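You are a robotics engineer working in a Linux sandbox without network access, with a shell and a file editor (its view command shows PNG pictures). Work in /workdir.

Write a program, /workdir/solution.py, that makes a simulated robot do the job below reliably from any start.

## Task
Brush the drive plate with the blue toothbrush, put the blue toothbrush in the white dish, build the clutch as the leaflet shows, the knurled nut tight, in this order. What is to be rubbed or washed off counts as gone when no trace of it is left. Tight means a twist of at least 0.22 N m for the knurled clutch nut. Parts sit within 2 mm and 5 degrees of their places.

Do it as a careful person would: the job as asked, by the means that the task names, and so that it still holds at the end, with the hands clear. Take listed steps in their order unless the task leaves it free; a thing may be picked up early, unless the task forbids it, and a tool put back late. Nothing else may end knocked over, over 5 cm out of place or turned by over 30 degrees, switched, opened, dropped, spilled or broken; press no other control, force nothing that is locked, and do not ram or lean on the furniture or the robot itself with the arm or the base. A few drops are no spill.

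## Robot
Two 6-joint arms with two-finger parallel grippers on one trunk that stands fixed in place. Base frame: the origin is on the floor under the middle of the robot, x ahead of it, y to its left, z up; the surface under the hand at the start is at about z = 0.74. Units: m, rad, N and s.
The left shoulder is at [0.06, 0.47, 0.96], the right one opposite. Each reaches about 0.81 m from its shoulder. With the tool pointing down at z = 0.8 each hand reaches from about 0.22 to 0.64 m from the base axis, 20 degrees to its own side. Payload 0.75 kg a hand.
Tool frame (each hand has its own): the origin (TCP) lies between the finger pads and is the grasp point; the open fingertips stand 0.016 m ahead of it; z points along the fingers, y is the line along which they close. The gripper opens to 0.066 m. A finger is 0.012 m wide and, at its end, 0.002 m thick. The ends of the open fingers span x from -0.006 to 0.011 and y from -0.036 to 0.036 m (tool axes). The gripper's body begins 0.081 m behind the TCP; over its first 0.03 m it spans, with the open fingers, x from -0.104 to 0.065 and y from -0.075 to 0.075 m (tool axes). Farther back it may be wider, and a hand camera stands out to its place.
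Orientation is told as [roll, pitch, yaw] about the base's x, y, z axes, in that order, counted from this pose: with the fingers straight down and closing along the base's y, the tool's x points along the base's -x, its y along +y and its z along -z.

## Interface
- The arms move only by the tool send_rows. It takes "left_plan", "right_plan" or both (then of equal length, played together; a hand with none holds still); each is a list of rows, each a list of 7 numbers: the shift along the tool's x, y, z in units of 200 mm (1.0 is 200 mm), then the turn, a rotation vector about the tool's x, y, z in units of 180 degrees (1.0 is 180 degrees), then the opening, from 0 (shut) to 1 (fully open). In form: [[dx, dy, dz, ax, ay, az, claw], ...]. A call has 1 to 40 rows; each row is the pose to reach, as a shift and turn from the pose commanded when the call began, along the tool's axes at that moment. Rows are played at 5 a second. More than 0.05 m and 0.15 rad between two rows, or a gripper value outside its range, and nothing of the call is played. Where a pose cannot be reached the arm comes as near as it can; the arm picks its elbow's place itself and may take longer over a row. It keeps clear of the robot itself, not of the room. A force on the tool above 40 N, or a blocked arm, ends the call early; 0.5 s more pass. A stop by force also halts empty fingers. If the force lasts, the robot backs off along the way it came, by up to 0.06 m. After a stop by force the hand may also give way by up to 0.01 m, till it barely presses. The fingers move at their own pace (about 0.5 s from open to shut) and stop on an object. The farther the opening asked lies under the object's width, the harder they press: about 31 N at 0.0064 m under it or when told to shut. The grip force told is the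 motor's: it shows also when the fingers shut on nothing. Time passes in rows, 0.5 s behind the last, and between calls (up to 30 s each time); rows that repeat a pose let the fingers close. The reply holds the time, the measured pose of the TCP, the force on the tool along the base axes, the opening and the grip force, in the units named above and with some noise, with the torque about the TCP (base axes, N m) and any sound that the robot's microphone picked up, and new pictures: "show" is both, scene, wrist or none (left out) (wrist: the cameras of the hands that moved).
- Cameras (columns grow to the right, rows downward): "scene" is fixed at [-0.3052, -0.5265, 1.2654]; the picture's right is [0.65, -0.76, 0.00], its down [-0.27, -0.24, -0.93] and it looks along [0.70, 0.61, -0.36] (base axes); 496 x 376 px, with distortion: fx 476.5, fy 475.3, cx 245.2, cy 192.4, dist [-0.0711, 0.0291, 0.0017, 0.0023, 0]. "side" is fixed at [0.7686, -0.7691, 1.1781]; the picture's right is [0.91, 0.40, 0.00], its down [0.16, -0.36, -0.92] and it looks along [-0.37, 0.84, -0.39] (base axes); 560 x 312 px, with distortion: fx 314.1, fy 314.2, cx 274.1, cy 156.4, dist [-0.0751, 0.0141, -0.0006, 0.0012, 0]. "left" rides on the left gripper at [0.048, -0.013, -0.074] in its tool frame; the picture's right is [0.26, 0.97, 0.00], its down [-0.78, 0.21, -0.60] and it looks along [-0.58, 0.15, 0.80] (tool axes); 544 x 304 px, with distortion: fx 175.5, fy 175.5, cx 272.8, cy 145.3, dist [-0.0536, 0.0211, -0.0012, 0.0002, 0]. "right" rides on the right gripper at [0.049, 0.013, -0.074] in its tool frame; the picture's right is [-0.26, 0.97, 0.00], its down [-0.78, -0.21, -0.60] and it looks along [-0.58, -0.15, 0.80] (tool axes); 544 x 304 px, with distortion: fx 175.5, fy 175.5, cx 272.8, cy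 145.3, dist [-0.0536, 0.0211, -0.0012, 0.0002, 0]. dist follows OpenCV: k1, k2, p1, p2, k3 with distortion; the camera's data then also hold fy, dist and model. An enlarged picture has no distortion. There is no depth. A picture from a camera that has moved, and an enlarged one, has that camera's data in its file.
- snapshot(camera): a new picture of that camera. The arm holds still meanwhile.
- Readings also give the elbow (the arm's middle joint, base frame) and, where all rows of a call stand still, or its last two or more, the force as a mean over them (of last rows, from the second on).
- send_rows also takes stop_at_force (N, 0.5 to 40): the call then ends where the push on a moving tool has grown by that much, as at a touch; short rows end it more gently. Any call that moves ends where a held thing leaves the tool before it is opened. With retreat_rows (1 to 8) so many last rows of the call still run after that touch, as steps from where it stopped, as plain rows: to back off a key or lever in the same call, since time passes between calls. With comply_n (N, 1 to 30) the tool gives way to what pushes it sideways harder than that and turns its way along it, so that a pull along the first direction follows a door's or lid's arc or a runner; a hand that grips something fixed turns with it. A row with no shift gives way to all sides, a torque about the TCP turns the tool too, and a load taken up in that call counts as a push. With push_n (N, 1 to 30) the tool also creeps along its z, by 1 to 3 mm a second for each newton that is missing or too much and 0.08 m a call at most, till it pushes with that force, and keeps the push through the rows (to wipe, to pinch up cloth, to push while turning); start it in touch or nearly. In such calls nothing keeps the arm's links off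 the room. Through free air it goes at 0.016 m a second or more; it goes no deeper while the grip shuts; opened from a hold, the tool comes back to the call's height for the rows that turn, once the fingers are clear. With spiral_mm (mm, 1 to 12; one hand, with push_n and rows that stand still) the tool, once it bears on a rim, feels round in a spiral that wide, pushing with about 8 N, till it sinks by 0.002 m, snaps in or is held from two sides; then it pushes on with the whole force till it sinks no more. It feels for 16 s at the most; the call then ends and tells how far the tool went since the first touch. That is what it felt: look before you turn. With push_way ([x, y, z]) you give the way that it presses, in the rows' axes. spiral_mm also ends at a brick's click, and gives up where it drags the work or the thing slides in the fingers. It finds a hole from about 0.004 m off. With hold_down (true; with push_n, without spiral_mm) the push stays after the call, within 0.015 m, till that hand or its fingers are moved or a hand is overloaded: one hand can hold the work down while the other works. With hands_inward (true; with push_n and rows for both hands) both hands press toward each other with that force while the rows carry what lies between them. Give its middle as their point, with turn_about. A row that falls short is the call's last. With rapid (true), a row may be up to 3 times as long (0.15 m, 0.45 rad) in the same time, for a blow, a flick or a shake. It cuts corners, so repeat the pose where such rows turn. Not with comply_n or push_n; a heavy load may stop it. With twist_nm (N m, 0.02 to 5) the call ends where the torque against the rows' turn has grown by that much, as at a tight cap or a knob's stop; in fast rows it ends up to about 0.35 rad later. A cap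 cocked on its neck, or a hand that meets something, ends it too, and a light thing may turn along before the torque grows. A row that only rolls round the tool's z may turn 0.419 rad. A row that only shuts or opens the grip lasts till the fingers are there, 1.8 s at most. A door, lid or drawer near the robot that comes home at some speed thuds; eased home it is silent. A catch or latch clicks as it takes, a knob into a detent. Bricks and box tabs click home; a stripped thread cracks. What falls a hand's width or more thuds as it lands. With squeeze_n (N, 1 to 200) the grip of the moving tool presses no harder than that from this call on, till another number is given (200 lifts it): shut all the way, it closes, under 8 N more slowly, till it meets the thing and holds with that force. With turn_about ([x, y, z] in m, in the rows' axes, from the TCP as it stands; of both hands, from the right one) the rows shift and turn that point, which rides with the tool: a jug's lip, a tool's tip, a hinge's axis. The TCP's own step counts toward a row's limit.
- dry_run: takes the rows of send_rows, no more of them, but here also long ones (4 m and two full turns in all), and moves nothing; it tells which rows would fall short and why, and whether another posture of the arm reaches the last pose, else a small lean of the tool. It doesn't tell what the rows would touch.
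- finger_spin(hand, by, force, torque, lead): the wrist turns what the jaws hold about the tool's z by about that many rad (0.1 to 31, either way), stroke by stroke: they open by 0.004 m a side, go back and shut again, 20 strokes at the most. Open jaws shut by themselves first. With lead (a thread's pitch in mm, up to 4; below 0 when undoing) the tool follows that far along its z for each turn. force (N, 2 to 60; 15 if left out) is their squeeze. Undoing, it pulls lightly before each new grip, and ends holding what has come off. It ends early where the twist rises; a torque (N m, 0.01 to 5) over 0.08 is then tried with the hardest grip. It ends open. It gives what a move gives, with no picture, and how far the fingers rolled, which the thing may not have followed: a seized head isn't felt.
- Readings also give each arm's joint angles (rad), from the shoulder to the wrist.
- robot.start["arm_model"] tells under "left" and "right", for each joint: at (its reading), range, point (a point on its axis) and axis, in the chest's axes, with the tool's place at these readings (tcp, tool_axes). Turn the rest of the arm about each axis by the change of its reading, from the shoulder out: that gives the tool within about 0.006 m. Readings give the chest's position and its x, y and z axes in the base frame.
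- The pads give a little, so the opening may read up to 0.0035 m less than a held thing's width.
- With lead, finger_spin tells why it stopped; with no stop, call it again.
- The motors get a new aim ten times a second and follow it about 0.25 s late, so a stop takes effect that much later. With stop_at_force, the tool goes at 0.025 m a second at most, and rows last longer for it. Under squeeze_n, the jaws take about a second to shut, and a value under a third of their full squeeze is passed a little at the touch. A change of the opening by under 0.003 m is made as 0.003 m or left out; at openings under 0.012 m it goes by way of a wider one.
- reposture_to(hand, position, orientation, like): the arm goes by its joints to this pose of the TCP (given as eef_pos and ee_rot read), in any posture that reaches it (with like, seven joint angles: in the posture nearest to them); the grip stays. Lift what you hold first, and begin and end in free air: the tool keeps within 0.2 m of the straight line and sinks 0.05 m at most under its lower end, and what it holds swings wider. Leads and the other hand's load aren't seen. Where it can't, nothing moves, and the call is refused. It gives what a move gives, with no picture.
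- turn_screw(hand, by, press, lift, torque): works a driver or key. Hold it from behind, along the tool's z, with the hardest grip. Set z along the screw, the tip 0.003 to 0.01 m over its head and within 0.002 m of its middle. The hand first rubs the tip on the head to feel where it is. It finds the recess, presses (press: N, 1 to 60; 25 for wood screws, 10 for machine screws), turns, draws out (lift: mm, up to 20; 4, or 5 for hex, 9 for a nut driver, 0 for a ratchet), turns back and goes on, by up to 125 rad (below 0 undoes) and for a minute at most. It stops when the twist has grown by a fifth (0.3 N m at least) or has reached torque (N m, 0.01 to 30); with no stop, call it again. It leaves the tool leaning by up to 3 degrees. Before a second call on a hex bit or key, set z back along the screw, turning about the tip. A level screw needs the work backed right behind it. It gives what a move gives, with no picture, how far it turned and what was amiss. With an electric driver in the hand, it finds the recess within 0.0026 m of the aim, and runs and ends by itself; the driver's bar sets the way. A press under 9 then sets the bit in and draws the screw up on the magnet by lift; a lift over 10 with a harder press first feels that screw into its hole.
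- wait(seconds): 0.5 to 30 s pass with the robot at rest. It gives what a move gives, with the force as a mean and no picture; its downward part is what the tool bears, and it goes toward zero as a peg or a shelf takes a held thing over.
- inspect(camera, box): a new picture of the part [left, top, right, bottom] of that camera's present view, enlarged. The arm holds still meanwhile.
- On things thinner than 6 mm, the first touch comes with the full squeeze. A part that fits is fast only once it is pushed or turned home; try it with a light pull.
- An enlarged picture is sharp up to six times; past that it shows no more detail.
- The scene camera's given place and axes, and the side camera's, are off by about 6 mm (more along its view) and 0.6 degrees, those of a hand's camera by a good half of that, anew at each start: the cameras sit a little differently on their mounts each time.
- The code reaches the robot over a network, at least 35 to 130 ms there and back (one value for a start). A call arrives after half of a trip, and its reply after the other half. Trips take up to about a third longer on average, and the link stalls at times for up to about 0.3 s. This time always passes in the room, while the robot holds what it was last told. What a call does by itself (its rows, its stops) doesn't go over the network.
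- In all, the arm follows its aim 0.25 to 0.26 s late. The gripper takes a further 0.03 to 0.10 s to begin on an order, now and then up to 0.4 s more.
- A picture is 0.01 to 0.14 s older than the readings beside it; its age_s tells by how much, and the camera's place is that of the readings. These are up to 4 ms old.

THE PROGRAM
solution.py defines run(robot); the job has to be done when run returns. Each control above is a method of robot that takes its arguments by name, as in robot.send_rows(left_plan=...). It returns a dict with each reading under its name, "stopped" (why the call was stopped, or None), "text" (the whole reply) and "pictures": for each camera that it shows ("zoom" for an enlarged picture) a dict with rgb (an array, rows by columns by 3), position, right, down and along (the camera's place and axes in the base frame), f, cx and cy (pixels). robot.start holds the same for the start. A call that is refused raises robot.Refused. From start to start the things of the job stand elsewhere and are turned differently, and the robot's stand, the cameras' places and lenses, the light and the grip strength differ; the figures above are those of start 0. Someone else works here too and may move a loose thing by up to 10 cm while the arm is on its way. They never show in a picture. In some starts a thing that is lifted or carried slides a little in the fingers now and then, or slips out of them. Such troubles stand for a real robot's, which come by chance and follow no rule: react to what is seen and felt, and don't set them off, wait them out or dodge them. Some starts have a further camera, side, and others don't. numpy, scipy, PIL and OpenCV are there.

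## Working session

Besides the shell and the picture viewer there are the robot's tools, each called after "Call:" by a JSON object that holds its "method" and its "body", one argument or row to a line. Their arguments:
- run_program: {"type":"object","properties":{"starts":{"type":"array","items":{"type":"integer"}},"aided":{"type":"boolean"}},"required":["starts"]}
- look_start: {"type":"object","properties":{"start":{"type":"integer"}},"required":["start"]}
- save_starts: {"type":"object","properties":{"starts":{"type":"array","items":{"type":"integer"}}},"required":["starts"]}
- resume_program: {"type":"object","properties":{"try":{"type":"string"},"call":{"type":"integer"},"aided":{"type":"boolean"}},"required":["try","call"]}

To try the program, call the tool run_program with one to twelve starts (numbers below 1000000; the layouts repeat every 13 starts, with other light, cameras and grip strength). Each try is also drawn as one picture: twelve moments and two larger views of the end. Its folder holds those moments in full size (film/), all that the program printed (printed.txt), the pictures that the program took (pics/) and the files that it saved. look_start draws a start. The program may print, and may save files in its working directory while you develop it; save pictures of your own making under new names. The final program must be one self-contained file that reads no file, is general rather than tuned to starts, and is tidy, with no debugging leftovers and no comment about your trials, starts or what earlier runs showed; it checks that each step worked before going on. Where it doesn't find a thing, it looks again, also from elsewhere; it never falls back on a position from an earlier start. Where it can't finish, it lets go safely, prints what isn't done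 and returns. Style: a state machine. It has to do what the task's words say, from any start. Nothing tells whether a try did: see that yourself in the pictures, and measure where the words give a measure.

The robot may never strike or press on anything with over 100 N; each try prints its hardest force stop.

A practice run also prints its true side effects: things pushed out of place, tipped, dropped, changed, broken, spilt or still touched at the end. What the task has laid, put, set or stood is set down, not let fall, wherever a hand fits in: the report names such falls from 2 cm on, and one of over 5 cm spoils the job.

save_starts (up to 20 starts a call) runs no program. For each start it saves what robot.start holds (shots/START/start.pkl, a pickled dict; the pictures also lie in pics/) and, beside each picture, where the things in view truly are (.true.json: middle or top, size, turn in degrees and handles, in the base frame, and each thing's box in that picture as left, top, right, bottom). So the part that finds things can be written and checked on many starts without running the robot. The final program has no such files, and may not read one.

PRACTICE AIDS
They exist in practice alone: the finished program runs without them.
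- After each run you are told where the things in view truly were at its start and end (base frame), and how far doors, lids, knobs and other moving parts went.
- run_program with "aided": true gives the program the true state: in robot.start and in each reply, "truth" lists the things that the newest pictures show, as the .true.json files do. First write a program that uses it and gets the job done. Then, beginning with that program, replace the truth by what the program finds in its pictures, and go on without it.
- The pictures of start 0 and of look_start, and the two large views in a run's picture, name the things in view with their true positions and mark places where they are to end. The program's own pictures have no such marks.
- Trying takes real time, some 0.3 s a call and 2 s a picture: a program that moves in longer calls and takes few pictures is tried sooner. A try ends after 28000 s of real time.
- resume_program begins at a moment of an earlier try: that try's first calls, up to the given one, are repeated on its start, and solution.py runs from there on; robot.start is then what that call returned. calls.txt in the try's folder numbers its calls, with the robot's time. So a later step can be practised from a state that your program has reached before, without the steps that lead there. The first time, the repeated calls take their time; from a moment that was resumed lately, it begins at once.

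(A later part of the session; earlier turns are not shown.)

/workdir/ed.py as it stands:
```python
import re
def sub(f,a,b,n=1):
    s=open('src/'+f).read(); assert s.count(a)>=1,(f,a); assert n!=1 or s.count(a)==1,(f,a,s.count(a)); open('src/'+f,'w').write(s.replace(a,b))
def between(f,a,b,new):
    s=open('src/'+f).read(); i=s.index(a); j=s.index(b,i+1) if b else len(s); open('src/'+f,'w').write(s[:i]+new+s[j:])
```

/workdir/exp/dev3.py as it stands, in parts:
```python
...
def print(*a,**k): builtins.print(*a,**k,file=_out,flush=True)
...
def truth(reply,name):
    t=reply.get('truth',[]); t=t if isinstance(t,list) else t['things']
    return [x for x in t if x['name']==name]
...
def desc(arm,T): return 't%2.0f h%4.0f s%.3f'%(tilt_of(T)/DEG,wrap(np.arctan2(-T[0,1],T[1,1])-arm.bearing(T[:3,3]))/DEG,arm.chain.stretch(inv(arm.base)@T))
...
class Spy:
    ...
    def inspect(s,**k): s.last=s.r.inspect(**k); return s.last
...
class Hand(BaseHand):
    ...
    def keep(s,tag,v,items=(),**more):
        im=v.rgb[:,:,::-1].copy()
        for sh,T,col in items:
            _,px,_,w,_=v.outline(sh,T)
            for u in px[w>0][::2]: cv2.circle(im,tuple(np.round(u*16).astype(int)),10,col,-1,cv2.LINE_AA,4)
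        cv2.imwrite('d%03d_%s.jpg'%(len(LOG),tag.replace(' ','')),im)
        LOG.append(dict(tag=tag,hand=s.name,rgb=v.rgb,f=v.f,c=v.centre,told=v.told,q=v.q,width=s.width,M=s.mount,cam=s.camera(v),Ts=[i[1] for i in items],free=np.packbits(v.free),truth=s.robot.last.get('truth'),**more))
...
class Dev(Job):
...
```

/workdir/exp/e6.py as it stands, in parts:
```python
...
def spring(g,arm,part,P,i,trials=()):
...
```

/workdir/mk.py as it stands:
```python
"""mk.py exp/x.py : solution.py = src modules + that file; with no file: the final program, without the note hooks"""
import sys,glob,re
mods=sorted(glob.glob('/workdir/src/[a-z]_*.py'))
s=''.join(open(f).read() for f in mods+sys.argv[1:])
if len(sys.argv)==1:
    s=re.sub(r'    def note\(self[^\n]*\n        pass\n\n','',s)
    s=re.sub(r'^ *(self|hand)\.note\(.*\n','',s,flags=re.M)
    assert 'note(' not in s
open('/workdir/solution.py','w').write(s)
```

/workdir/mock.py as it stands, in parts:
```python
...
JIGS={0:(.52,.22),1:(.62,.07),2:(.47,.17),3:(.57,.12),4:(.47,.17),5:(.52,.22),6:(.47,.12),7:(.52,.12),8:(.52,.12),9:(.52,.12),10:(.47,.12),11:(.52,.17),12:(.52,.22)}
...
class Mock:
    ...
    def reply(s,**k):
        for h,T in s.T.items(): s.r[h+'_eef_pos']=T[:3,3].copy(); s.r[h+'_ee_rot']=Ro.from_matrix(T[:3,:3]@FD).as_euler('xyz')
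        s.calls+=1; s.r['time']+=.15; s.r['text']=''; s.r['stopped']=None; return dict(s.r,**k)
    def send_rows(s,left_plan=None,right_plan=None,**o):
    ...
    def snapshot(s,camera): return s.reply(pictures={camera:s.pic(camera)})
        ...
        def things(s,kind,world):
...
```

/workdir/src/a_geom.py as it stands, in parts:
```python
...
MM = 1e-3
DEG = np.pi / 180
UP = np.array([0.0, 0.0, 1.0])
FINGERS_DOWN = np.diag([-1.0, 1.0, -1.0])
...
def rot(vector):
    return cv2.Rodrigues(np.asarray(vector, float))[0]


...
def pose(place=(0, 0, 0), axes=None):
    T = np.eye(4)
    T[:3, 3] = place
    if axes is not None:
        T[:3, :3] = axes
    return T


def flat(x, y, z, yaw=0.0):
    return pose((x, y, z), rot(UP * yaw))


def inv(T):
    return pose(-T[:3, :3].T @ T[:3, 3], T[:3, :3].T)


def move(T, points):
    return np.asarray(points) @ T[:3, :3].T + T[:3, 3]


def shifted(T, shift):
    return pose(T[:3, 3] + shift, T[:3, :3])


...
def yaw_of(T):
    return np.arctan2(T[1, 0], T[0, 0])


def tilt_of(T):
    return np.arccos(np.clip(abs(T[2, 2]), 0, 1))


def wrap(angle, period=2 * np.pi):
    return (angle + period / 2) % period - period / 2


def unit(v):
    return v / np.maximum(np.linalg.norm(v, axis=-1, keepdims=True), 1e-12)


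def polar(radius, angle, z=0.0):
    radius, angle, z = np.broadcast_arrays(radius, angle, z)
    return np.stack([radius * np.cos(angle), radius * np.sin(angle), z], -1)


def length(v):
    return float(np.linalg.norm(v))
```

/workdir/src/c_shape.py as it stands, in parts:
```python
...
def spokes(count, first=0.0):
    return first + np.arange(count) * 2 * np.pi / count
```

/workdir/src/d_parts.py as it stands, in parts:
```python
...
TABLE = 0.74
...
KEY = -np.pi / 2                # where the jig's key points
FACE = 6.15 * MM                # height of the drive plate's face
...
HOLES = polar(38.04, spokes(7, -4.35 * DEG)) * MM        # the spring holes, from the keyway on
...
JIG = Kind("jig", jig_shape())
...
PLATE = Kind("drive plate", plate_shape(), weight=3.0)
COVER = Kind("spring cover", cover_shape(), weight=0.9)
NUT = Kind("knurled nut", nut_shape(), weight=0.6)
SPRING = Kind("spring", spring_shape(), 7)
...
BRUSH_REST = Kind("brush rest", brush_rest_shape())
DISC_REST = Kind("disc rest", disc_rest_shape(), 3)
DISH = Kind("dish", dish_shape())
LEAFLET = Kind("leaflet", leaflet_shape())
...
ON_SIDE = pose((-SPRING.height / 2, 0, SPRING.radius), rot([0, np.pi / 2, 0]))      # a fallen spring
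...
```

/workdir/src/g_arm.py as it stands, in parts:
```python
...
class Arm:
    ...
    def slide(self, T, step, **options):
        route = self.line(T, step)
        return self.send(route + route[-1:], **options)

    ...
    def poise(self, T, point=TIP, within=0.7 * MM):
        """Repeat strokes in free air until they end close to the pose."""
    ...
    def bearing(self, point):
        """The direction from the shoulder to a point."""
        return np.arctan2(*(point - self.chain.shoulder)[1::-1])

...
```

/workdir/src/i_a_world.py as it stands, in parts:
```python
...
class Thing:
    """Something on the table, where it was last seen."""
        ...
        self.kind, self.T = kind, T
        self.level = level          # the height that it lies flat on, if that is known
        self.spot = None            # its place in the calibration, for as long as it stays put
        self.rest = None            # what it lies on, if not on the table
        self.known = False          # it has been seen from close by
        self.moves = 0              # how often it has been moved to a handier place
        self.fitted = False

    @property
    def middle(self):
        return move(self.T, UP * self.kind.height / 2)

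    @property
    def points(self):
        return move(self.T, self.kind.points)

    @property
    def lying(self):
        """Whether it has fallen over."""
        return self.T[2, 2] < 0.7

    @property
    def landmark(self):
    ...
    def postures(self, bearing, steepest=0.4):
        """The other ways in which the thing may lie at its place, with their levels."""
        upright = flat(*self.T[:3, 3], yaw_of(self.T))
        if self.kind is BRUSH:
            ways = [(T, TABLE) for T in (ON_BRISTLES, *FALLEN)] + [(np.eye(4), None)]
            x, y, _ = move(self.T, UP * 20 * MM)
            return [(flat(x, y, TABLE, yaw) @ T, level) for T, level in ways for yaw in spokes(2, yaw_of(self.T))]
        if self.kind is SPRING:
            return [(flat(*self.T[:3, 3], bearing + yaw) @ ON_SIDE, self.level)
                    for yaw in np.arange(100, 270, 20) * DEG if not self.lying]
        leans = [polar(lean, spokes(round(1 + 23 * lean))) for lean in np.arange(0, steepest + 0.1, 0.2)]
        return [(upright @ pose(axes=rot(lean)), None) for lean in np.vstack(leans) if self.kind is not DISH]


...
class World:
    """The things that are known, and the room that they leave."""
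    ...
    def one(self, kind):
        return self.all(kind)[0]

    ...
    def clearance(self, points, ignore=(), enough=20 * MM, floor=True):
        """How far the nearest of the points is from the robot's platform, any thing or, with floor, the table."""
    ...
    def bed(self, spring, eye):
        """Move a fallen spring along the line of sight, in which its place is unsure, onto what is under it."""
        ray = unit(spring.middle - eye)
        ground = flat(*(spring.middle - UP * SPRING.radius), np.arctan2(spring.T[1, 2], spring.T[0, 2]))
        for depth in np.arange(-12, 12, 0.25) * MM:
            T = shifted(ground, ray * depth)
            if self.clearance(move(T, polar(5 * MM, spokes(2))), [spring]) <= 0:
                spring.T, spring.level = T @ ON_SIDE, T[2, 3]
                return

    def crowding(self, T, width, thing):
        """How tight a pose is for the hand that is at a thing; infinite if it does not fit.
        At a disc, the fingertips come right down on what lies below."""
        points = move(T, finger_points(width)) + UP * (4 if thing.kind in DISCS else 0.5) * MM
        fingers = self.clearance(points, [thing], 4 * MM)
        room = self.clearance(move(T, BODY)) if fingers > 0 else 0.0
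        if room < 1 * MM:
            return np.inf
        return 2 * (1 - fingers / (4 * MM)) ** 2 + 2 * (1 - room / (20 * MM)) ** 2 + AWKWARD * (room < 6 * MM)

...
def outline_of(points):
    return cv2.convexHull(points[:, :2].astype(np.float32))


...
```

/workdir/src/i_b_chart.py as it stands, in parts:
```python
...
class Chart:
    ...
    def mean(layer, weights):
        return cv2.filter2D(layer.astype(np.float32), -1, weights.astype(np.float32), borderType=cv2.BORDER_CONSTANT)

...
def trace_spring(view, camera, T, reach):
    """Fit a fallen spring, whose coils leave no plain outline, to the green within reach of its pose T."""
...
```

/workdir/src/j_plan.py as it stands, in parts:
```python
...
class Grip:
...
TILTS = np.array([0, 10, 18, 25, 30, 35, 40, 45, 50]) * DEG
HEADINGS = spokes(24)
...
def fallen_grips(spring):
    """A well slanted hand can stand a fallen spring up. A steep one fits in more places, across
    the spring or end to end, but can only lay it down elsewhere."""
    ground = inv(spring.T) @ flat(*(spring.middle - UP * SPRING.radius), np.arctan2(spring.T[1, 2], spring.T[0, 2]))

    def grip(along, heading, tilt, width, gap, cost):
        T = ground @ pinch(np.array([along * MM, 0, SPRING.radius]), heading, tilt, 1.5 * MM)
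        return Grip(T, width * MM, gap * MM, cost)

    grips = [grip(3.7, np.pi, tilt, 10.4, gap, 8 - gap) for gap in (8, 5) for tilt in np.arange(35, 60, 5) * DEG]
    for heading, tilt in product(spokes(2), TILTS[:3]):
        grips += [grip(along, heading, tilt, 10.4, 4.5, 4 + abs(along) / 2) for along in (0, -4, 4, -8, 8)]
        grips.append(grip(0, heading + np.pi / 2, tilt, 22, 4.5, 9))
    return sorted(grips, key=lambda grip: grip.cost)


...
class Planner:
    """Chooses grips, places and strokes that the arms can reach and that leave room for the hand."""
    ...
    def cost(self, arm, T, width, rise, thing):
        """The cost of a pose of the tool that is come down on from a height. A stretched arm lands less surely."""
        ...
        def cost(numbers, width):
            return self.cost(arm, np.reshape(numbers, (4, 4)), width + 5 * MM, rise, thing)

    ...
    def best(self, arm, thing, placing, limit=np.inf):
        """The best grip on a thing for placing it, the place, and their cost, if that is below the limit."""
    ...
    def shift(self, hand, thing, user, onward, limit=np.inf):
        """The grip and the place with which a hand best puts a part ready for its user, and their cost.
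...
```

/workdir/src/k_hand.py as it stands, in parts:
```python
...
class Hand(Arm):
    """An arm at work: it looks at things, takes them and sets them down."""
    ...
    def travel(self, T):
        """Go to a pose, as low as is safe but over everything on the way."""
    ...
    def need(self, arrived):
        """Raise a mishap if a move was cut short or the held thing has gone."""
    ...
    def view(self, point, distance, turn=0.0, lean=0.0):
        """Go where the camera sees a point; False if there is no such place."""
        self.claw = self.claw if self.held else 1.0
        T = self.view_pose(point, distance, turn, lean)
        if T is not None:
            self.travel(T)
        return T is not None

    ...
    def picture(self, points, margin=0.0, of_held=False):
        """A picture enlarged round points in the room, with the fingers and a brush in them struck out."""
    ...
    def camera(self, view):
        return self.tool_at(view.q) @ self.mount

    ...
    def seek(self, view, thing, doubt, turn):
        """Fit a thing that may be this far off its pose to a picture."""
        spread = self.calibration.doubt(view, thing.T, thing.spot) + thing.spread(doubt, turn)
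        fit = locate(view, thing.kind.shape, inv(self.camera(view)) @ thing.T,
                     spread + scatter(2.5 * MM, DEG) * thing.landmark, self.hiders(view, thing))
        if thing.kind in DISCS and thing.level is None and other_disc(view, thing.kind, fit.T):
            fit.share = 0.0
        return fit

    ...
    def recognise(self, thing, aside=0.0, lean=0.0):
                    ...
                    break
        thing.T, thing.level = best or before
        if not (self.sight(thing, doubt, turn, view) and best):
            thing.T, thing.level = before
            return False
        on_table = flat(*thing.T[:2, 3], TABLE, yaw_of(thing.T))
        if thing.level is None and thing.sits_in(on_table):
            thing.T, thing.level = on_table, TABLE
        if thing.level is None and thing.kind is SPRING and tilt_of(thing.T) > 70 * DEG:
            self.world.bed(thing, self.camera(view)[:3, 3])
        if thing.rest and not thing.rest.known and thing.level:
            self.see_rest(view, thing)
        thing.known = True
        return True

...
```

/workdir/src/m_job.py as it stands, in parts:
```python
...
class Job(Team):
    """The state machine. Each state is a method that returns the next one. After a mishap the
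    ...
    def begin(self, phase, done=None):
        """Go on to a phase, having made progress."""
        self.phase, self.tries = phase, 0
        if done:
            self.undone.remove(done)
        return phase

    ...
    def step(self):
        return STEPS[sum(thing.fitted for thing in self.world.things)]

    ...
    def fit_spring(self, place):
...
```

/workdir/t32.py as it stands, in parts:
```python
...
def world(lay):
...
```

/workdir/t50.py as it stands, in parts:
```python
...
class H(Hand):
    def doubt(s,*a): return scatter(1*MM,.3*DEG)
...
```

View /workdir/v/a.png

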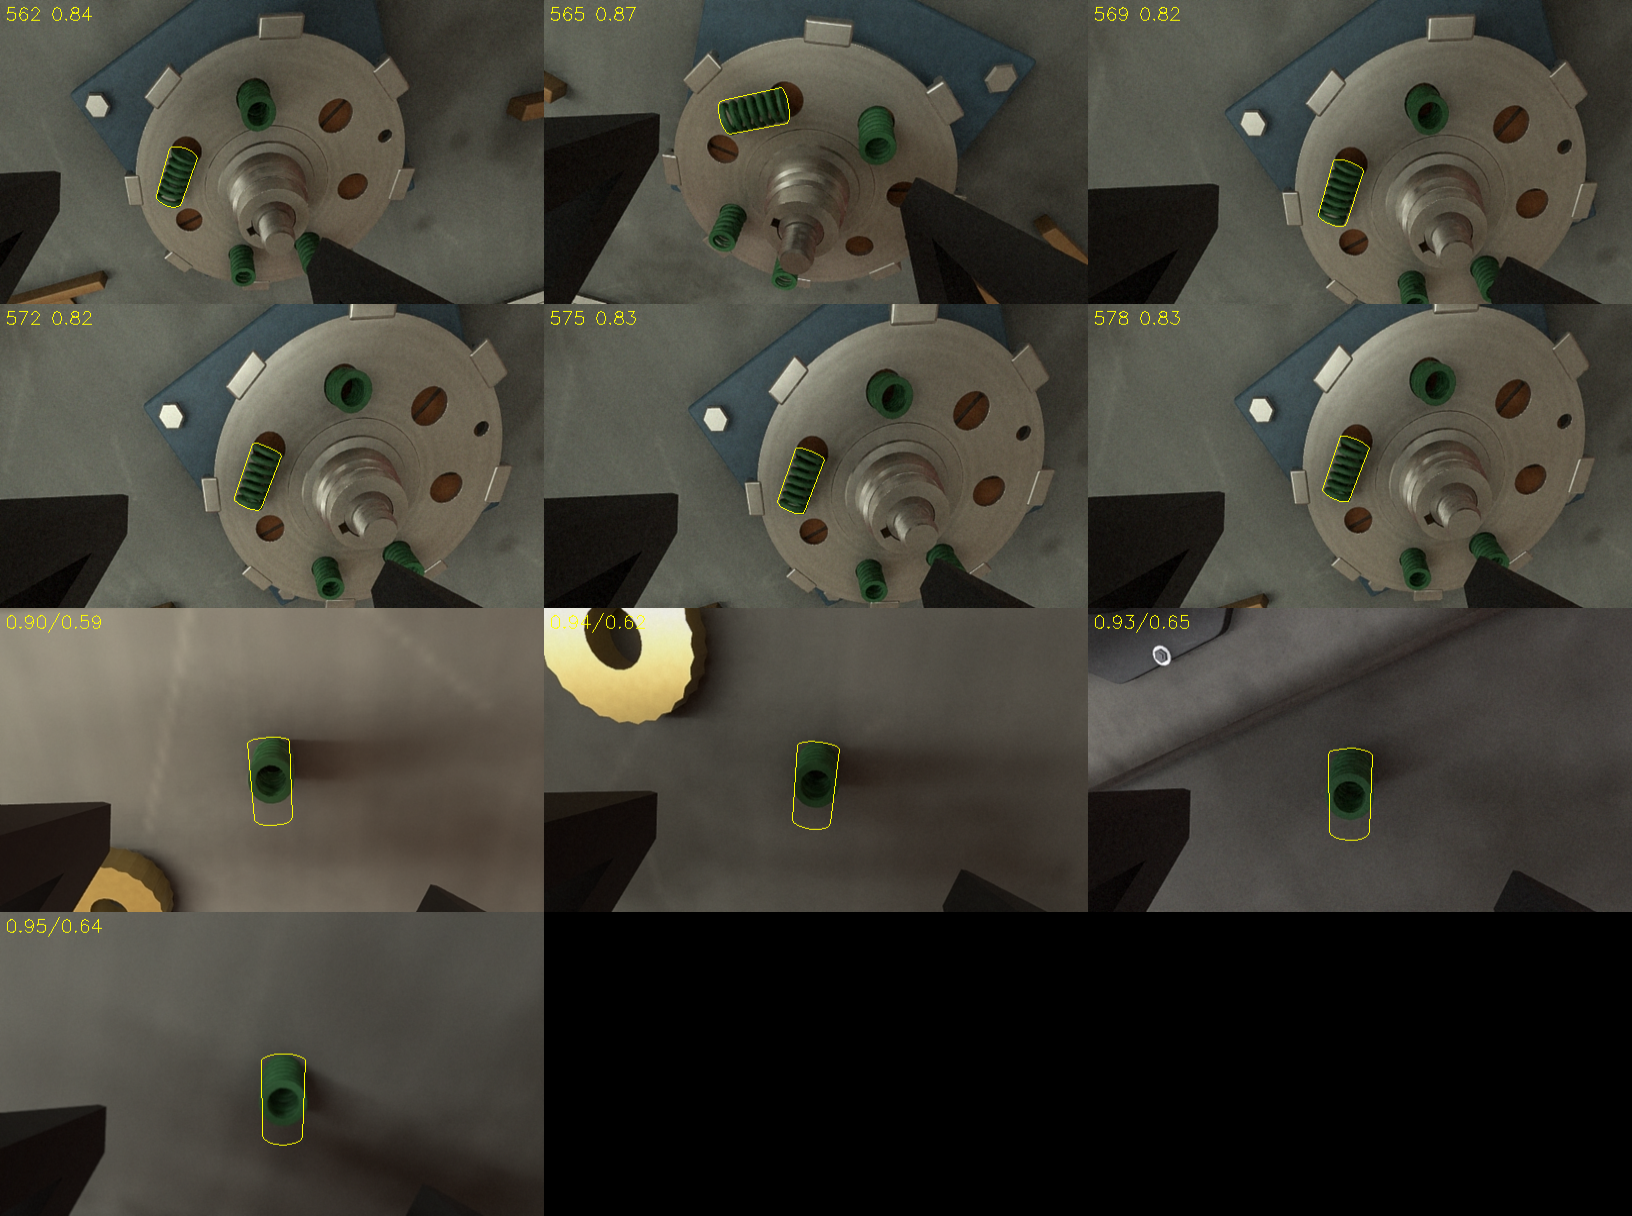

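```bash
cd /workdir && cat > e1.py <<'E'
from ed import *
sub('k_hand.py','''        spread = self.calibration.doubt(view, thing.T, thing.spot) + thing.spread(doubt, turn)
''','''        if thing.kind is SPRING and thing.lying:
            return trace_spring(view, self.camera(view), thing.T, 3 * doubt)
        spread = self.calibration.doubt(view, thing.T, thing.spot) + thing.spread(doubt, turn)
''')
sub('k_hand.py','''        if thing.level is None and thing.kind is SPRING and tilt_of(thing.T) > 70 * DEG:''','''        if thing.kind is SPRING and thing.lying:''')
sub('i_a_world.py','''            return [(flat(*self.T[:3, 3], bearing + yaw) @ ON_SIDE, self.level)
                    for yaw in np.arange(100, 270, 20) * DEG if not self.lying]
''','''            return [] if self.lying else [(flat(*self.T[:3, 3], bearing + np.pi) @ ON_SIDE, self.level)]
''')
between('i_a_world.py','''        ray = unit(spring.middle - eye)''','''    def crowding''','''        ray, ground = unit(spring.middle - eye), spring.ground
        for depth in np.arange(-18, 12, 0.25) * MM:
            T = shifted(ground, ray * depth)
            if self.clearance(T[None, :3, 3], [spring]) <= 0:
                spring.T, spring.level = T @ ON_SIDE, T[2, 3]
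                return

''')
sub('i_a_world.py','''    @property
    def landmark(self):''','''    @property
    def ground(self):
        """The pose on the ground beneath a round thing that lies on its side, with x along its axis."""
        return flat(*(self.middle - UP * self.kind.radius), np.arctan2(self.T[1, 2], self.T[0, 2]))

    @property
    def landmark(self):''')
sub('j_plan.py','''    ground = inv(spring.T) @ flat(*(spring.middle - UP * SPRING.radius), np.arctan2(spring.T[1, 2], spring.T[0, 2]))
''','''    ground = inv(spring.T) @ spring.ground
''')
E
python3 e1.py && cat > t54.py <<'E'
from t50 import *
from mock import JIGS
rng=np.random.default_rng(int(sys.argv[1])); res=[]
for it in range(int(sys.argv[2])):
    lay=int(rng.integers(13)); m=Mock(lay); w=World(); jig=Thing(JIG,flat(*JIGS[lay],TABLE)); pl=Thing(PLATE,jig.T@flat(0,0,52.4*MM,KEY),TABLE+52.4*MM); pl.fitted=True
    w.things=[jig,pl,Thing(LEAFLET,flat(JIGS[lay][0]+.19,JIGS[lay][1],TABLE)@pose(axes=rot([0,.436,0])))]
    K={'spring cover':COVER,'knurled clutch nut':NUT,'brush dish':DISH,'brush rest':BRUSH_REST,'friction disc':DISC_REST,'steel disc':DISC_REST}; pts=[]
    for t in m.truth:
        c=t.get('centre',t.get('top'))
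        if t['name'] in K: w.things.append(Thing(K[t['name']],flat(c[0],c[1],TABLE,t['yaw']*DEG+(np.pi/2 if K[t['name']] is DISH else 0))))
        if t['name'] in K or t['name'] in('clutch spring','drive plate'): pts.append(c[:2])
    w.ground=np.vstack([t.points[:,:2] for t in w.things if t.kind is not LEAFLET]+pts)
    order=rng.permutation(7); n=int(rng.integers(7))
    for k in order[:n]:
        s=Thing(SPRING,flat(*move(pl.T,HOLES[k])[:2],TABLE+55.4*MM),TABLE+55.4*MM); s.fitted=True; w.things.append(s)
    L,R=Hand(m,'left',w),Hand(m,'right',w); P=Planner(w); onplate=sys.argv[3]=='p'
    while True:
        yaw=rng.uniform(-np.pi,np.pi)
        p=move(pl.T,HOLES[order[n]]+UP*FACE)+polar(rng.uniform(12,18)*MM,yaw)+np.r_[rng.normal(0,2*MM,2),0] if onplate else np.r_[rng.uniform(.25,.68),rng.uniform(-.3,.55),TABLE]
        if abs(wrap(yaw-L.bearing(p)))<np.pi/2: yaw+=np.pi
        s=Thing(SPRING,flat(*p,yaw)@ON_SIDE,p[2])
        if (length((p-pl.middle)[:2])<55*MM if onplate else cv2.pointPolygonTest(outline_of(w.ground),tuple(p[:2].tolist()),False)>0) and w.clearance(s.points+UP*.3*MM)>0: break
    w.things.append(s); t=time.time()
    seats=[flat(*hole[:2],TABLE+55.4*MM,yaw) for hole in move(pl.T,HOLES[order[n:]]) for yaw in HEADINGS]
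    placing=P.placing(L,s,seats,20*MM); g,_,c=P.best(L,s,placing); on=lambda moved,most:P.best(L,moved,placing,most)[2]
    out=[P.shift(h,s,L,on,c-3) if c>4 else (None,None,np.inf) for h in (L,R)]
    print(lay,n,'r%.0f'%(length((p-pl.middle)[:2])*1e3),'skew %.0f'%(wrap(yaw-np.arctan2(*(p-pl.middle)[1::-1]),np.pi)/DEG),'direct %.1f'%c,*['| %.1f'%cc+(' g%.0f w%.0f up%.0f'%(gg.cost,gg.width*1e3,pp[2,2]) if gg else '') for gg,pp,cc in out],'%.1fs'%(time.time()-t),flush=True)
    res.append(min(c,out[0][2],out[1][2]))
print('feasible',np.isfinite(res).mean())
E
(timeout 280 python3 t54.py 1 30 p > /tmp/a1.txt &  timeout 280 python3 t54.py 2 30 t > /tmp/a2.txt; wait); cat /tmp/a1.txt /tmp/a2.txt
```

```text
6 6 r48 skew 44 direct 3.0 | inf | inf 0.0s
5 5 r28 skew -56 direct 2.8 | inf | inf 0.2s
6 3 r40 skew -76 direct 5.1 | inf | inf 0.3s
5 0 r37 skew 81 direct 5.7 | inf | inf 0.4s
10 3 r49 skew -42 direct inf | 7.4 g4 w10 up0 | inf 3.0s
0 4 r52 skew 17 direct inf | 6.9 g4 w10 up0 | inf 1.6s
11 6 r53 skew -23 direct inf | 8.7 g4 w10 up0 | inf 2.5s
3 3 r41 skew -69 direct 2.4 | inf | inf 0.1s
11 0 r36 skew -88 direct 6.9 | inf | inf 0.4s
8 0 r27 skew -50 direct inf | inf | inf 0.0s
9 6 r42 skew -72 direct 7.3 | inf | inf 0.1s
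2 3 r35 skew -73 direct 4.1 | inf | inf 0.1s
5 0 r27 skew -57 direct inf | 16.4 g9 w22 up0 | inf 2.8s
12 3 r45 skew -49 direct inf | 6.9 g4 w10 up0 | inf 2.3s
1 5 r55 skew 11 direct inf | inf | inf 0.0s
6 4 r46 skew -36 direct inf | 7.5 g4 w10 up0 | inf 1.5s
2 3 r48 skew 45 direct 6.2 | inf | inf 0.2s
8 1 r39 skew -72 direct inf | 10.2 g6 w10 up0 | inf 4.4s
6 5 r32 skew 60 direct inf | 13.1 g9 w22 up0 | inf 2.3s
3 2 r43 skew 64 direct inf | 13.1 g4 w10 up0 | inf 2.6s
0 4 r44 skew -47 direct inf | 11.6 g9 w22 up0 | inf 2.1s
10 0 r40 skew 67 direct inf | 10.2 g4 w10 up0 | inf 4.3s
5 5 r41 skew -67 direct inf | 7.7 g4 w10 up0 | inf 3.1s
1 6 r42 skew -79 direct 10.3 | inf | inf 0.4s
4 1 r51 skew -18 direct inf | 7.0 g4 w10 up0 | inf 3.2s
1 4 r45 skew -56 direct inf | inf | inf 0.0s
3 0 r51 skew -20 direct inf | 7.2 g4 w10 up0 | inf 1.8s
6 0 r32 skew 90 direct inf | 11.9 g9 w22 up0 | inf 2.6s
5 0 r45 skew 66 direct 6.4 | inf | inf 0.2s
1 6 r52 skew 18 direct 2.3 | inf | inf 0.0s
feasible 0.9
10 2 r153 skew -49 direct 2.8 | inf | inf 0.2s
7 2 r122 skew 74 direct 2.9 | inf | inf 0.3s
5 6 r99 skew 48 direct inf | 25.0 g9 w22 up0 | inf 1.0s
5 6 r339 skew 40 direct 4.8 | inf | inf 0.1s
3 6 r328 skew 87 direct inf | inf | 5.0 g0 w10 up0 1.0s
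10 5 r138 skew 34 direct inf | 8.8 g4 w10 up0 | 8.0 g4 w10 up0 4.7s
5 6 r161 skew 34 direct 4.2 | inf | inf 0.1s
0 5 r323 skew -2 direct 2.3 | inf | inf 0.1s
7 2 r259 skew -77 direct inf | inf | 6.9 g4 w10 up0 1.1s
11 5 r176 skew 49 direct 2.4 | inf | inf 0.1s
8 1 r208 skew -73 direct 2.5 | inf | inf 0.2s
8 2 r334 skew 81 direct 3.5 | inf | inf 0.1s
9 0 r253 skew -62 direct 2.1 | inf | inf 0.3s
9 0 r333 skew 67 direct 4.0 | inf | inf 0.1s
1 3 r251 skew 88 direct 4.5 | inf | inf 0.1s
12 1 r182 skew 36 direct 2.2 | inf | inf 0.3s
3 3 r290 skew 2 direct inf | inf | 6.7 g4 w10 up0 1.0s
4 1 r168 skew 58 direct inf | 6.9 g4 w10 up0 | inf 2.4s
12 3 r165 skew -8 direct 4.3 | inf | inf 0.1s
5 1 r101 skew -73 direct 1.8 | inf | inf 0.3s
2 6 r290 skew 26 direct inf | inf | 10.7 g4 w10 up0 1.0s
3 1 r222 skew 60 direct 2.4 | inf | inf 0.1s
7 2 r398 skew -4 direct inf | inf | 3.1 g0 w10 up1 1.0s
12 0 r217 skew -35 direct 2.1 | inf | inf 0.3s
4 0 r280 skew -50 direct inf | 7.1 g4 w10 up0 | 6.8 g4 w10 up0 4.4s
5 0 r199 skew 16 direct 1.8 | inf | inf 0.2s
2 6 r91 skew 53 direct inf | 10.7 g4 w10 up0 | inf 1.9s
7 5 r395 skew -51 direct 4.1 | inf | inf 0.1s
7 6 r163 skew 73 direct inf | 7.6 g4 w10 up0 | 7.6 g4 w10 up0 2.2s
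5 5 r201 skew 11 direct inf | 12.1 g9 w22 up0 | inf 3.9s
feasible 1.0
```

```bash
cd /workdir && cat > e1.py <<'E'
from ed import *
sub('j_plan.py','''    for heading, tilt in product(spokes(2), TILTS[:3]):
        grips += [grip(along, heading, tilt, 10.4, 4.5, 4 + abs(along) / 2) for along in (0, -4, 4, -8, 8)]
        grips.append(grip(0, heading + np.pi / 2, tilt, 22, 4.5, 9))
''','''    for heading, tilt in product(spokes(2), TILTS[[0, 1, 2, 4, 6]]):
        grips += [grip(along, heading, tilt, 10.4, 4.5, 4 + abs(along) / 2 + tilt) for along in (0, -4, 4, -8, 8)]
        grips.append(grip(0, heading + np.pi / 2, tilt, 22, 4.5, 9 + tilt))
''')
E
python3 e1.py; cat > exp/top.py <<'E'
# ---- no brushing; springs are let go askew on the plate
import os
RNG=np.random.default_rng(int.from_bytes(os.urandom(4),'little'))
Dev.brush=lambda s:s.begin(s.build)
LEFT=[4]
def _springs(s):
    return [(*np.round((np.array(t['centre'])-UP*TABLE)*1e3).astype(int).tolist(),t['yaw'],t.get('tilt')) for t in truth(s.left.robot.last,'clutch spring')]
def _fs(s,place):
    hand,plate=s.left,s.world.one(PLATE)
    if LEFT[0] and RNG.random()<.5:
        hole=move(plate.T,(inv(plate.T)@place)[:3,3]*[1,1,0]+UP*FACE); out=np.arctan2(*(hole-plate.middle)[1::-1])
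        for k in range(60):
            a=out+RNG.choice([-1,1])*RNG.uniform(60,150)*DEG; tilt=RNG.uniform(33,40)*DEG
            T=pose(hole+polar(4*MM,a)+UP*(.6*MM+SPRING.radius*np.sin(tilt)),rot(polar(tilt,a+np.pi/2)))@flat(0,0,0,yaw_of(place))
            G=T@hand.grasp
            if s.planner.cost(hand,G,hand.width+9*MM,20*MM,hand.held)<7 and s.world.clearance(move(T,SPRING.points)+UP*MM)>0:
                LEFT[0]-=1; print('  TOPPLE toward %.0f'%(wrap(a-out)/DEG),desc(hand,G))
                hand.travel(shifted(G,UP*20*MM)); hand.need(hand.poise(shifted(G,UP*3*MM))); hand.slide(G,2*MM)
                return place
    return Job.fit_spring(s,place)
Dev.fit_spring=_fs
_build=Job.build
def _b2(s):
    if s.step[0] is COVER or max(h.reply['time'] for h in s.hands)>1750:
        s.left.view(s.world.one(PLATE).middle,.2); s.left.keep('end',s.left.picture(s.world.one(PLATE).points,20*MM)); print('  END',_springs(s))
        return s.begin(s.finish)
    return _build(s)
Dev.build=_b2
_run=run
def run(robot):
    if robot.start['time']<100: return _run(robot)
    for k in range(2):
        r=robot.inspect(camera='left',box=[200,60,380,160]) if k==0 else robot.snapshot(camera='left')
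        print(r['text']); print(truth(r,'clutch spring'))
    R=Rotation.from_euler('xyz',r['left_ee_rot']).as_matrix()@FINGERS_DOWN; up=R.T@UP
    robot.send_rows(left_plan=[[*(up*z/.2).tolist(),0,0,0,0] for z in(.006,.012,.018,.024,.024)])
    r=robot.inspect(camera='left',box=[200,60,380,160]); print(r['text']); print(truth(r,'clutch spring'))
    r=robot.snapshot(camera='left')
E
python3 mk.py exp/dev3.py exp/top.py && (python3 mock.py 6 | tail -1; grep -cE "TOPPLE" /tmp/mock/6/out.txt; grep -E "Trouble|Traceback|Error|TOPPLE" /tmp/mock/6/out.txt | head); (timeout 200 python3 t54.py 1 30 p | grep -E "inf . inf . inf|feas")
```

```text
6 time 640 calls 291 pics 106 Not done: brush the drive plate; put the toothbrush in the dish; build the clutch; tighten the nut.
4
  TOPPLE toward 64 t57 h -44 s0.486
  TOPPLE toward -136 t38 h  -0 s0.575
  TOPPLE toward 108 t40 h  11 s0.405
  TOPPLE toward -95 t40 h -10 s0.433
1 4 r45 skew -56 direct inf | inf | inf 0.0s
feasible 0.9666666666666667
```

Call:
{"method": "run_program", "body": {
  "starts": [110,111,105,112,104],
  "aided": true
}}

```text
start 110: the program ran to its end; ended at 1256 s after 580 calls; force stops 0; side effects: none; picture: runs/050_start110/film.png
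truly, at the start (base frame, m): blue toothbrush middle [0.465, -0.188, 0.755], turned 17.0 degrees; drive plate middle [0.339, -0.005, 0.757], turned -13.0 degrees; brush dish top [0.481, -0.346, 0.744], turned -78.0 degrees; friction disc middle [0.508, 0.297, 0.756], turned -107.0 degrees; steel disc middle [0.525, -0.071, 0.755], turned -101.0 degrees; friction disc middle [0.528, 0.487, 0.756], turned -106.0 degrees; clutch spring middle [0.355, 0.419, 0.751], turned -110.0 degrees; clutch spring middle [0.571, 0.395, 0.751], turned 54.0 degrees; clutch spring middle [0.367, 0.595, 0.751], turned 98.0 degrees; clutch spring middle [0.607, 0.346, 0.751], turned 94.0 degrees; clutch spring middle [0.401, 0.343, 0.751], turned 13.0 degrees; clutch spring middle [0.361, 0.107, 0.751], turned -177.0 degrees; clutch spring middle [0.604, 0.126, 0.751], turned -35.0 degrees; spring cover middle [0.333, 0.222, 0.746], turned -107.0 degrees; knurled clutch nut middle [0.323, 0.326, 0.747], turned -62.0 degrees; brush rest middle [0.445, -0.195, 0.748], turned 17.0 degrees
truly, at the end (base frame, m): blue toothbrush middle [0.465, -0.188, 0.755], turned 17.0 degrees; drive plate middle [0.47, 0.121, 0.809], turned -89.0 degrees; brush dish top [0.481, -0.346, 0.744], turned -78.0 degrees; friction disc middle [0.47, 0.12, 0.788], turned -135.0 degrees; steel disc middle [0.471, 0.12, 0.791], turned -31.0 degrees; friction disc middle [0.471, 0.12, 0.793], turned -135.0 degrees; clutch spring middle [0.468, 0.083, 0.806], turned -35.0 degrees; clutch spring middle [0.434, 0.131, 0.806], turned 78.0 degrees; clutch spring middle [0.489, 0.154, 0.806], turned 38.0 degrees; clutch spring middle [0.499, 0.095, 0.806], turned 64.0 degrees; clutch spring middle [0.439, 0.099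, 0.806], turned -1.0 degrees; clutch spring middle [0.443, 0.159, 0.804], turned 166.0 degrees; clutch spring middle [0.508, 0.127, 0.806], turned -63.0 degrees; spring cover middle [0.333, 0.222, 0.746], turned -107.0 degrees; knurled clutch nut middle [0.323, 0.326, 0.747], turned -62.0 degrees; wooden rest middle [0.528, 0.487, 0.747], turned -106.0 degrees

start 111: the program ran to its end; ended at 1316 s after 525 calls; force stops 0; side effects: clutch spring is still touched; picture: runs/050_start111/film.png
truly, at the start (base frame, m): blue toothbrush middle [0.438, -0.199, 0.755], turned -2.0 degrees; drive plate middle [0.358, -0.05, 0.757], turned 122.0 degrees; brush dish top [0.439, -0.312, 0.744], turned -78.0 degrees; friction disc middle [0.583, 0.262, 0.756], turned -92.0 degrees; steel disc middle [0.556, -0.103, 0.755], turned -84.0 degrees; friction disc middle [0.551, 0.5, 0.756], turned -71.0 degrees; clutch spring middle [0.662, 0.23, 0.751], turned -114.0 degrees; clutch spring middle [0.533, 0.373, 0.751], turned 74.0 degrees; clutch spring middle [0.373, 0.439, 0.751], turned -143.0 degrees; clutch spring middle [0.435, 0.417, 0.751], turned 108.0 degrees; clutch spring middle [0.684, 0.355, 0.751], turned -84.0 degrees; clutch spring middle [0.352, 0.5, 0.751], turned 101.0 degrees; clutch spring middle [0.403, 0.455, 0.751], turned 3.0 degrees; spring cover middle [0.432, 0.319, 0.746], turned -56.0 degrees; knurled clutch nut middle [0.636, 0.151, 0.747], turned -5.0 degrees; wooden rest middle [0.583, 0.262, 0.747], turned -92.0 degrees
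truly, at the end (base frame, m): blue toothbrush middle [0.438, -0.199, 0.755], turned -2.0 degrees; drive plate middle [0.52, 0.12, 0.809], turned -91.0 degrees; brush dish top [0.439, -0.312, 0.744], turned -78.0 degrees; friction disc middle [0.52, 0.12, 0.788], turned -135.0 degrees; steel disc middle [0.52, 0.12, 0.791], turned -30.0 degrees; friction disc middle [0.52, 0.12, 0.793], turned -135.0 degrees; clutch spring middle [0.489, 0.098, 0.806], turned 167.0 degrees; clutch spring middle [0.484, 0.131, 0.806], turned 44.0 degrees; clutch spring middle [0.56, 0.108, 0.893], turned -176.0 degrees; clutch spring middle [0.507, 0.155, 0.806], turned 77.0 degrees; clutch spring middle [0.517, 0.082, 0.806], turned -98.0 degrees; clutch spring middle [0.352, 0.5, 0.751], turned 101.0 degrees; clutch spring middle [0.54, 0.152, 0.806], turned -132.0 degrees; spring cover middle [0.432, 0.319, 0.746], turned -56.0 degrees; knurled clutch nut middle [0.636, 0.151, 0.747], turned -5.0 degrees; wooden rest middle [0.583, 0.262, 0.747], turned -91.0 degrees

start 105: the program ran to its end; ended at 866 s after 334 calls; force stops 0; side effects: none; picture: runs/050_start105/film.png
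truly, at the start (base frame, m): blue toothbrush middle [0.496, -0.244, 0.755], turned 8.0 degrees; drive plate middle [0.462, -0.095, 0.757], turned 88.0 degrees; brush dish top [0.587, -0.354, 0.744], turned -98.0 degrees; friction disc middle [0.712, 0.212, 0.756], turned -92.0 degrees; steel disc middle [0.697, -0.146, 0.755], turned -104.0 degrees; friction disc middle [0.658, 0.427, 0.756], turned -95.0 degrees; clutch spring middle [0.639, 0.319, 0.751], turned 85.0 degrees; clutch spring middle [0.52, 0.155, 0.751], turned 108.0 degrees; clutch spring middle [0.475, 0.053, 0.751], turned -147.0 degrees; clutch spring middle [0.593, -0.034, 0.751], turned -94.0 degrees; clutch spring middle [0.451, 0.093, 0.751], turned 21.0 degrees; clutch spring middle [0.409, 0.363, 0.751], turned -124.0 degrees; clutch spring middle [0.529, 0.0, 0.751], turned -37.0 degrees; spring cover middle [0.546, 0.243, 0.746], turned -2.0 degrees; knurled clutch nut middle [0.453, 0.307, 0.747], turned -17.0 degrees; brush rest middle [0.475, -0.247, 0.748], turned 8.0 degrees
truly, at the end (base frame, m): blue toothbrush middle [0.496, -0.244, 0.755], turned 8.0 degrees; drive plate middle [0.62, 0.07, 0.809], turned -90.0 degrees; brush dish top [0.587, -0.354, 0.744], turned -98.0 degrees; friction disc middle [0.62, 0.071, 0.788], turned -90.0 degrees; steel disc middle [0.62, 0.071, 0.791], turned -150.0 degrees; friction disc middle [0.62, 0.07, 0.793], turned -90.0 degrees; clutch spring middle [0.639, 0.319, 0.751], turned 85.0 degrees; clutch spring middle [0.52, 0.155, 0.751], turned 108.0 degrees; clutch spring middle [0.475, 0.053, 0.751], turned -147.0 degrees; clutch spring middle [0.414, 0.062, 0.751], turned -123.0 degrees; clutch spring middle [0.451, 0.093, 0.751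], turned 21.0 degrees; clutch spring middle [0.409, 0.363, 0.751], turned -124.0 degrees; clutch spring middle [0.602, 0.095, 0.804], turned -53.0 degrees; spring cover middle [0.546, 0.243, 0.746], turned -2.0 degrees; knurled clutch nut middle [0.453, 0.307, 0.747], turned -17.0 degrees; wooden rest middle [0.712, 0.212, 0.747], turned -92.0 degrees

start 112: the program ran to its end; ended at 1277 s after 557 calls; force stops 0; side effects: clutch spring is still touched; picture: runs/050_start112/film.png
truly, at the start (base frame, m): blue toothbrush middle [0.433, -0.212, 0.755], turned 7.0 degrees; drive plate middle [0.406, -0.075, 0.757], turned 175.0 degrees; brush dish top [0.492, -0.329, 0.744], turned -84.0 degrees; friction disc middle [0.62, 0.299, 0.756], turned -79.0 degrees; steel disc middle [0.608, -0.097, 0.755], turned -103.0 degrees; friction disc middle [0.537, 0.466, 0.756], turned -94.0 degrees; clutch spring middle [0.279, 0.095, 0.751], turned -82.0 degrees; clutch spring middle [0.321, 0.332, 0.751], turned 2.0 degrees; clutch spring middle [0.327, 0.399, 0.751], turned 73.0 degrees; clutch spring middle [0.653, 0.209, 0.751], turned 132.0 degrees; clutch spring middle [0.318, 0.135, 0.751], turned 18.0 degrees; clutch spring middle [0.419, 0.44, 0.751], turned 6.0 degrees; clutch spring middle [0.409, 0.356, 0.751], turned 123.0 degrees; spring cover middle [0.389, 0.225, 0.746], turned -163.0 degrees; knurled clutch nut middle [0.365, 0.055, 0.747], turned -152.0 degrees; brush rest middle [0.412, -0.215, 0.748], turned 8.0 degrees
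truly, at the end (base frame, m): blue toothbrush middle [0.433, -0.212, 0.755], turned 7.0 degrees; drive plate middle [0.52, 0.12, 0.809], turned -86.0 degrees; brush dish top [0.492, -0.329, 0.744], turned -84.0 degrees; friction disc middle [0.52, 0.12, 0.788], turned -90.0 degrees; steel disc middle [0.52, 0.12, 0.791], turned -90.0 degrees; friction disc middle [0.521, 0.12, 0.793], turned -135.0 degrees; clutch spring middle [0.504, 0.155, 0.806], turned -63.0 degrees; clutch spring middle [0.321, 0.332, 0.751], turned 2.0 degrees; clutch spring middle [0.327, 0.399, 0.751], turned 73.0 degrees; clutch spring middle [0.483, 0.129, 0.806], turned -11.0 degrees; clutch spring middle [0.537, 0.154, 0.806], turned -12.0 degrees; clutch spring middle [0.516, 0.084, 0.892], turned 144.0 degrees; clutch spring middle [0.49, 0.097, 0.806], turned 21.0 degrees; spring cover middle [0.389, 0.225, 0.746], turned -163.0 degrees; knurled clutch nut middle [0.365, 0.055, 0.747], turned -152.0 degrees; wooden rest middle [0.608, -0.097, 0.747], turned -103.0 degrees

start 104: the program ran to its end; ended at 1163 s after 539 calls; force stops 0; side effects: none; picture: runs/050_start104/film.png
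truly, at the start (base frame, m): blue toothbrush middle [0.425, -0.091, 0.755], turned -1.0 degrees; drive plate middle [0.376, 0.01, 0.757], turned 92.0 degrees; brush dish top [0.516, -0.233, 0.744], turned -61.0 degrees; friction disc middle [0.624, 0.383, 0.756], turned -93.0 degrees; steel disc middle [0.602, 0.032, 0.755], turned -97.0 degrees; friction disc middle [0.5, 0.594, 0.756], turned -87.0 degrees; clutch spring middle [0.304, 0.544, 0.751], turned 44.0 degrees; clutch spring middle [0.342, 0.492, 0.751], turned 169.0 degrees; clutch spring middle [0.517, 0.097, 0.751], turned 39.0 degrees; clutch spring middle [0.529, 0.368, 0.751], turned -132.0 degrees; clutch spring middle [0.641, 0.242, 0.751], turned 62.0 degrees; clutch spring middle [0.585, 0.112, 0.751], turned -40.0 degrees; spring cover middle [0.434, 0.395, 0.746], turned 138.0 degrees; knurled clutch nut middle [0.382, 0.213, 0.747], turned 6.0 degrees; brush rest middle [0.404, -0.091, 0.748], turned 0.0 degrees; white dish middle [0.516, -0.233, 0.75], turned -61.0 degrees
truly, at the end (base frame, m): blue toothbrush middle [0.425, -0.091, 0.755], turned -1.0 degrees; drive plate middle [0.52, 0.22, 0.809], turned -90.0 degrees; brush dish top [0.516, -0.233, 0.744], turned -61.0 degrees; friction disc middle [0.52, 0.22, 0.788], turned -135.0 degrees; steel disc middle [0.52, 0.22, 0.791], turned -31.0 degrees; friction disc middle [0.52, 0.219, 0.793], turned -135.0 degrees; clutch spring middle [0.489, 0.199, 0.806], turned 105.0 degrees; clutch spring middle [0.558, 0.225, 0.806], turned 119.0 degrees; clutch spring middle [0.484, 0.232, 0.806], turned 137.0 degrees; clutch spring middle [0.517, 0.182, 0.806], turned 56.0 degrees; clutch spring middle [0.54, 0.252, 0.806], turned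 -147.0 degrees; clutch spring middle [0.507, 0.255, 0.806], turned 45.0 degrees; clutch spring middle [0.548, 0.194, 0.806], turned -70.0 degrees; spring cover middle [0.434, 0.395, 0.746], turned 138.0 degrees; knurled clutch nut middle [0.382, 0.213, 0.747], turned 6.0 degrees; wooden rest middle [0.5, 0.594, 0.747], turned -87.0 degrees
```

Call:
{"method": "resume_program", "body": {
  "try": "049_start305",
  "call": 500,
  "aided": true
}}

```text
start 305: the program crashed; ended at 1210 s after 2 calls; force stops 0; side effects: clutch spring is still touched; picture: runs/051_start305/film.png
truly, at the start (base frame, m): blue toothbrush middle [0.465, -0.189, 0.755], turned 17.0 degrees; drive plate middle [0.339, -0.005, 0.757], turned -13.0 degrees; brush dish top [0.481, -0.346, 0.744], turned -78.0 degrees; friction disc middle [0.508, 0.296, 0.756], turned -107.0 degrees; steel disc middle [0.525, -0.071, 0.755], turned -101.0 degrees; friction disc middle [0.528, 0.487, 0.756], turned -106.0 degrees; clutch spring middle [0.355, 0.419, 0.751], turned -110.0 degrees; clutch spring middle [0.571, 0.395, 0.751], turned 54.0 degrees; clutch spring middle [0.367, 0.595, 0.751], turned 98.0 degrees; clutch spring middle [0.607, 0.345, 0.751], turned 94.0 degrees; clutch spring middle [0.401, 0.343, 0.751], turned 13.0 degrees; clutch spring middle [0.361, 0.107, 0.751], turned -177.0 degrees; clutch spring middle [0.604, 0.126, 0.751], turned -35.0 degrees; spring cover middle [0.333, 0.221, 0.746], turned -107.0 degrees; knurled clutch nut middle [0.323, 0.326, 0.747], turned -62.0 degrees; wooden rest middle [0.508, 0.296, 0.747], turned -107.0 degrees
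truly, at the end (base frame, m): blue toothbrush middle [0.483, -0.348, 0.748], turned 19.0 degrees; drive plate middle [0.47, 0.12, 0.809], turned -89.0 degrees; brush dish top [0.481, -0.346, 0.744], turned -78.0 degrees; friction disc middle [0.47, 0.12, 0.788], turned -135.0 degrees; steel disc middle [0.47, 0.12, 0.791], turned -30.0 degrees; friction disc middle [0.47, 0.12, 0.793], turned -135.0 degrees; clutch spring middle [0.434, 0.131, 0.806], turned 26.0 degrees; clutch spring middle [0.498, 0.095, 0.806], turned 63.0 degrees; clutch spring middle [0.437, 0.102, 0.809], turned -161.0 degrees; clutch spring middle [0.508, 0.126, 0.806], turned -64.0 degrees; spring cover middle [0.333, 0.221, 0.746], turned -107.0 degrees; knurled clutch nut middle [0.323, 0.326, 0.747], turned -62.0 degrees; wooden rest middle [0.525, -0.071, 0.747], turned -101.0 degrees; wooden rest middle [0.508, 0.296, 0.747], turned -107.0 degrees; brush rest middle [0.444, -0.195, 0.748], turned 17.0 degrees; white dish middle [0.481, -0.346, 0.75], turned -78.0 degrees
Traceback (most recent call last):
  File "solution.py", line 2914, in run
    R=Rotation.from_euler('xyz',r['left_ee_rot']).as_matrix()@FINGERS_DOWN; up=R.T@UP
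                                ~^^^^^^^^^^^^^^^
KeyError: 'left_ee_rot'
```

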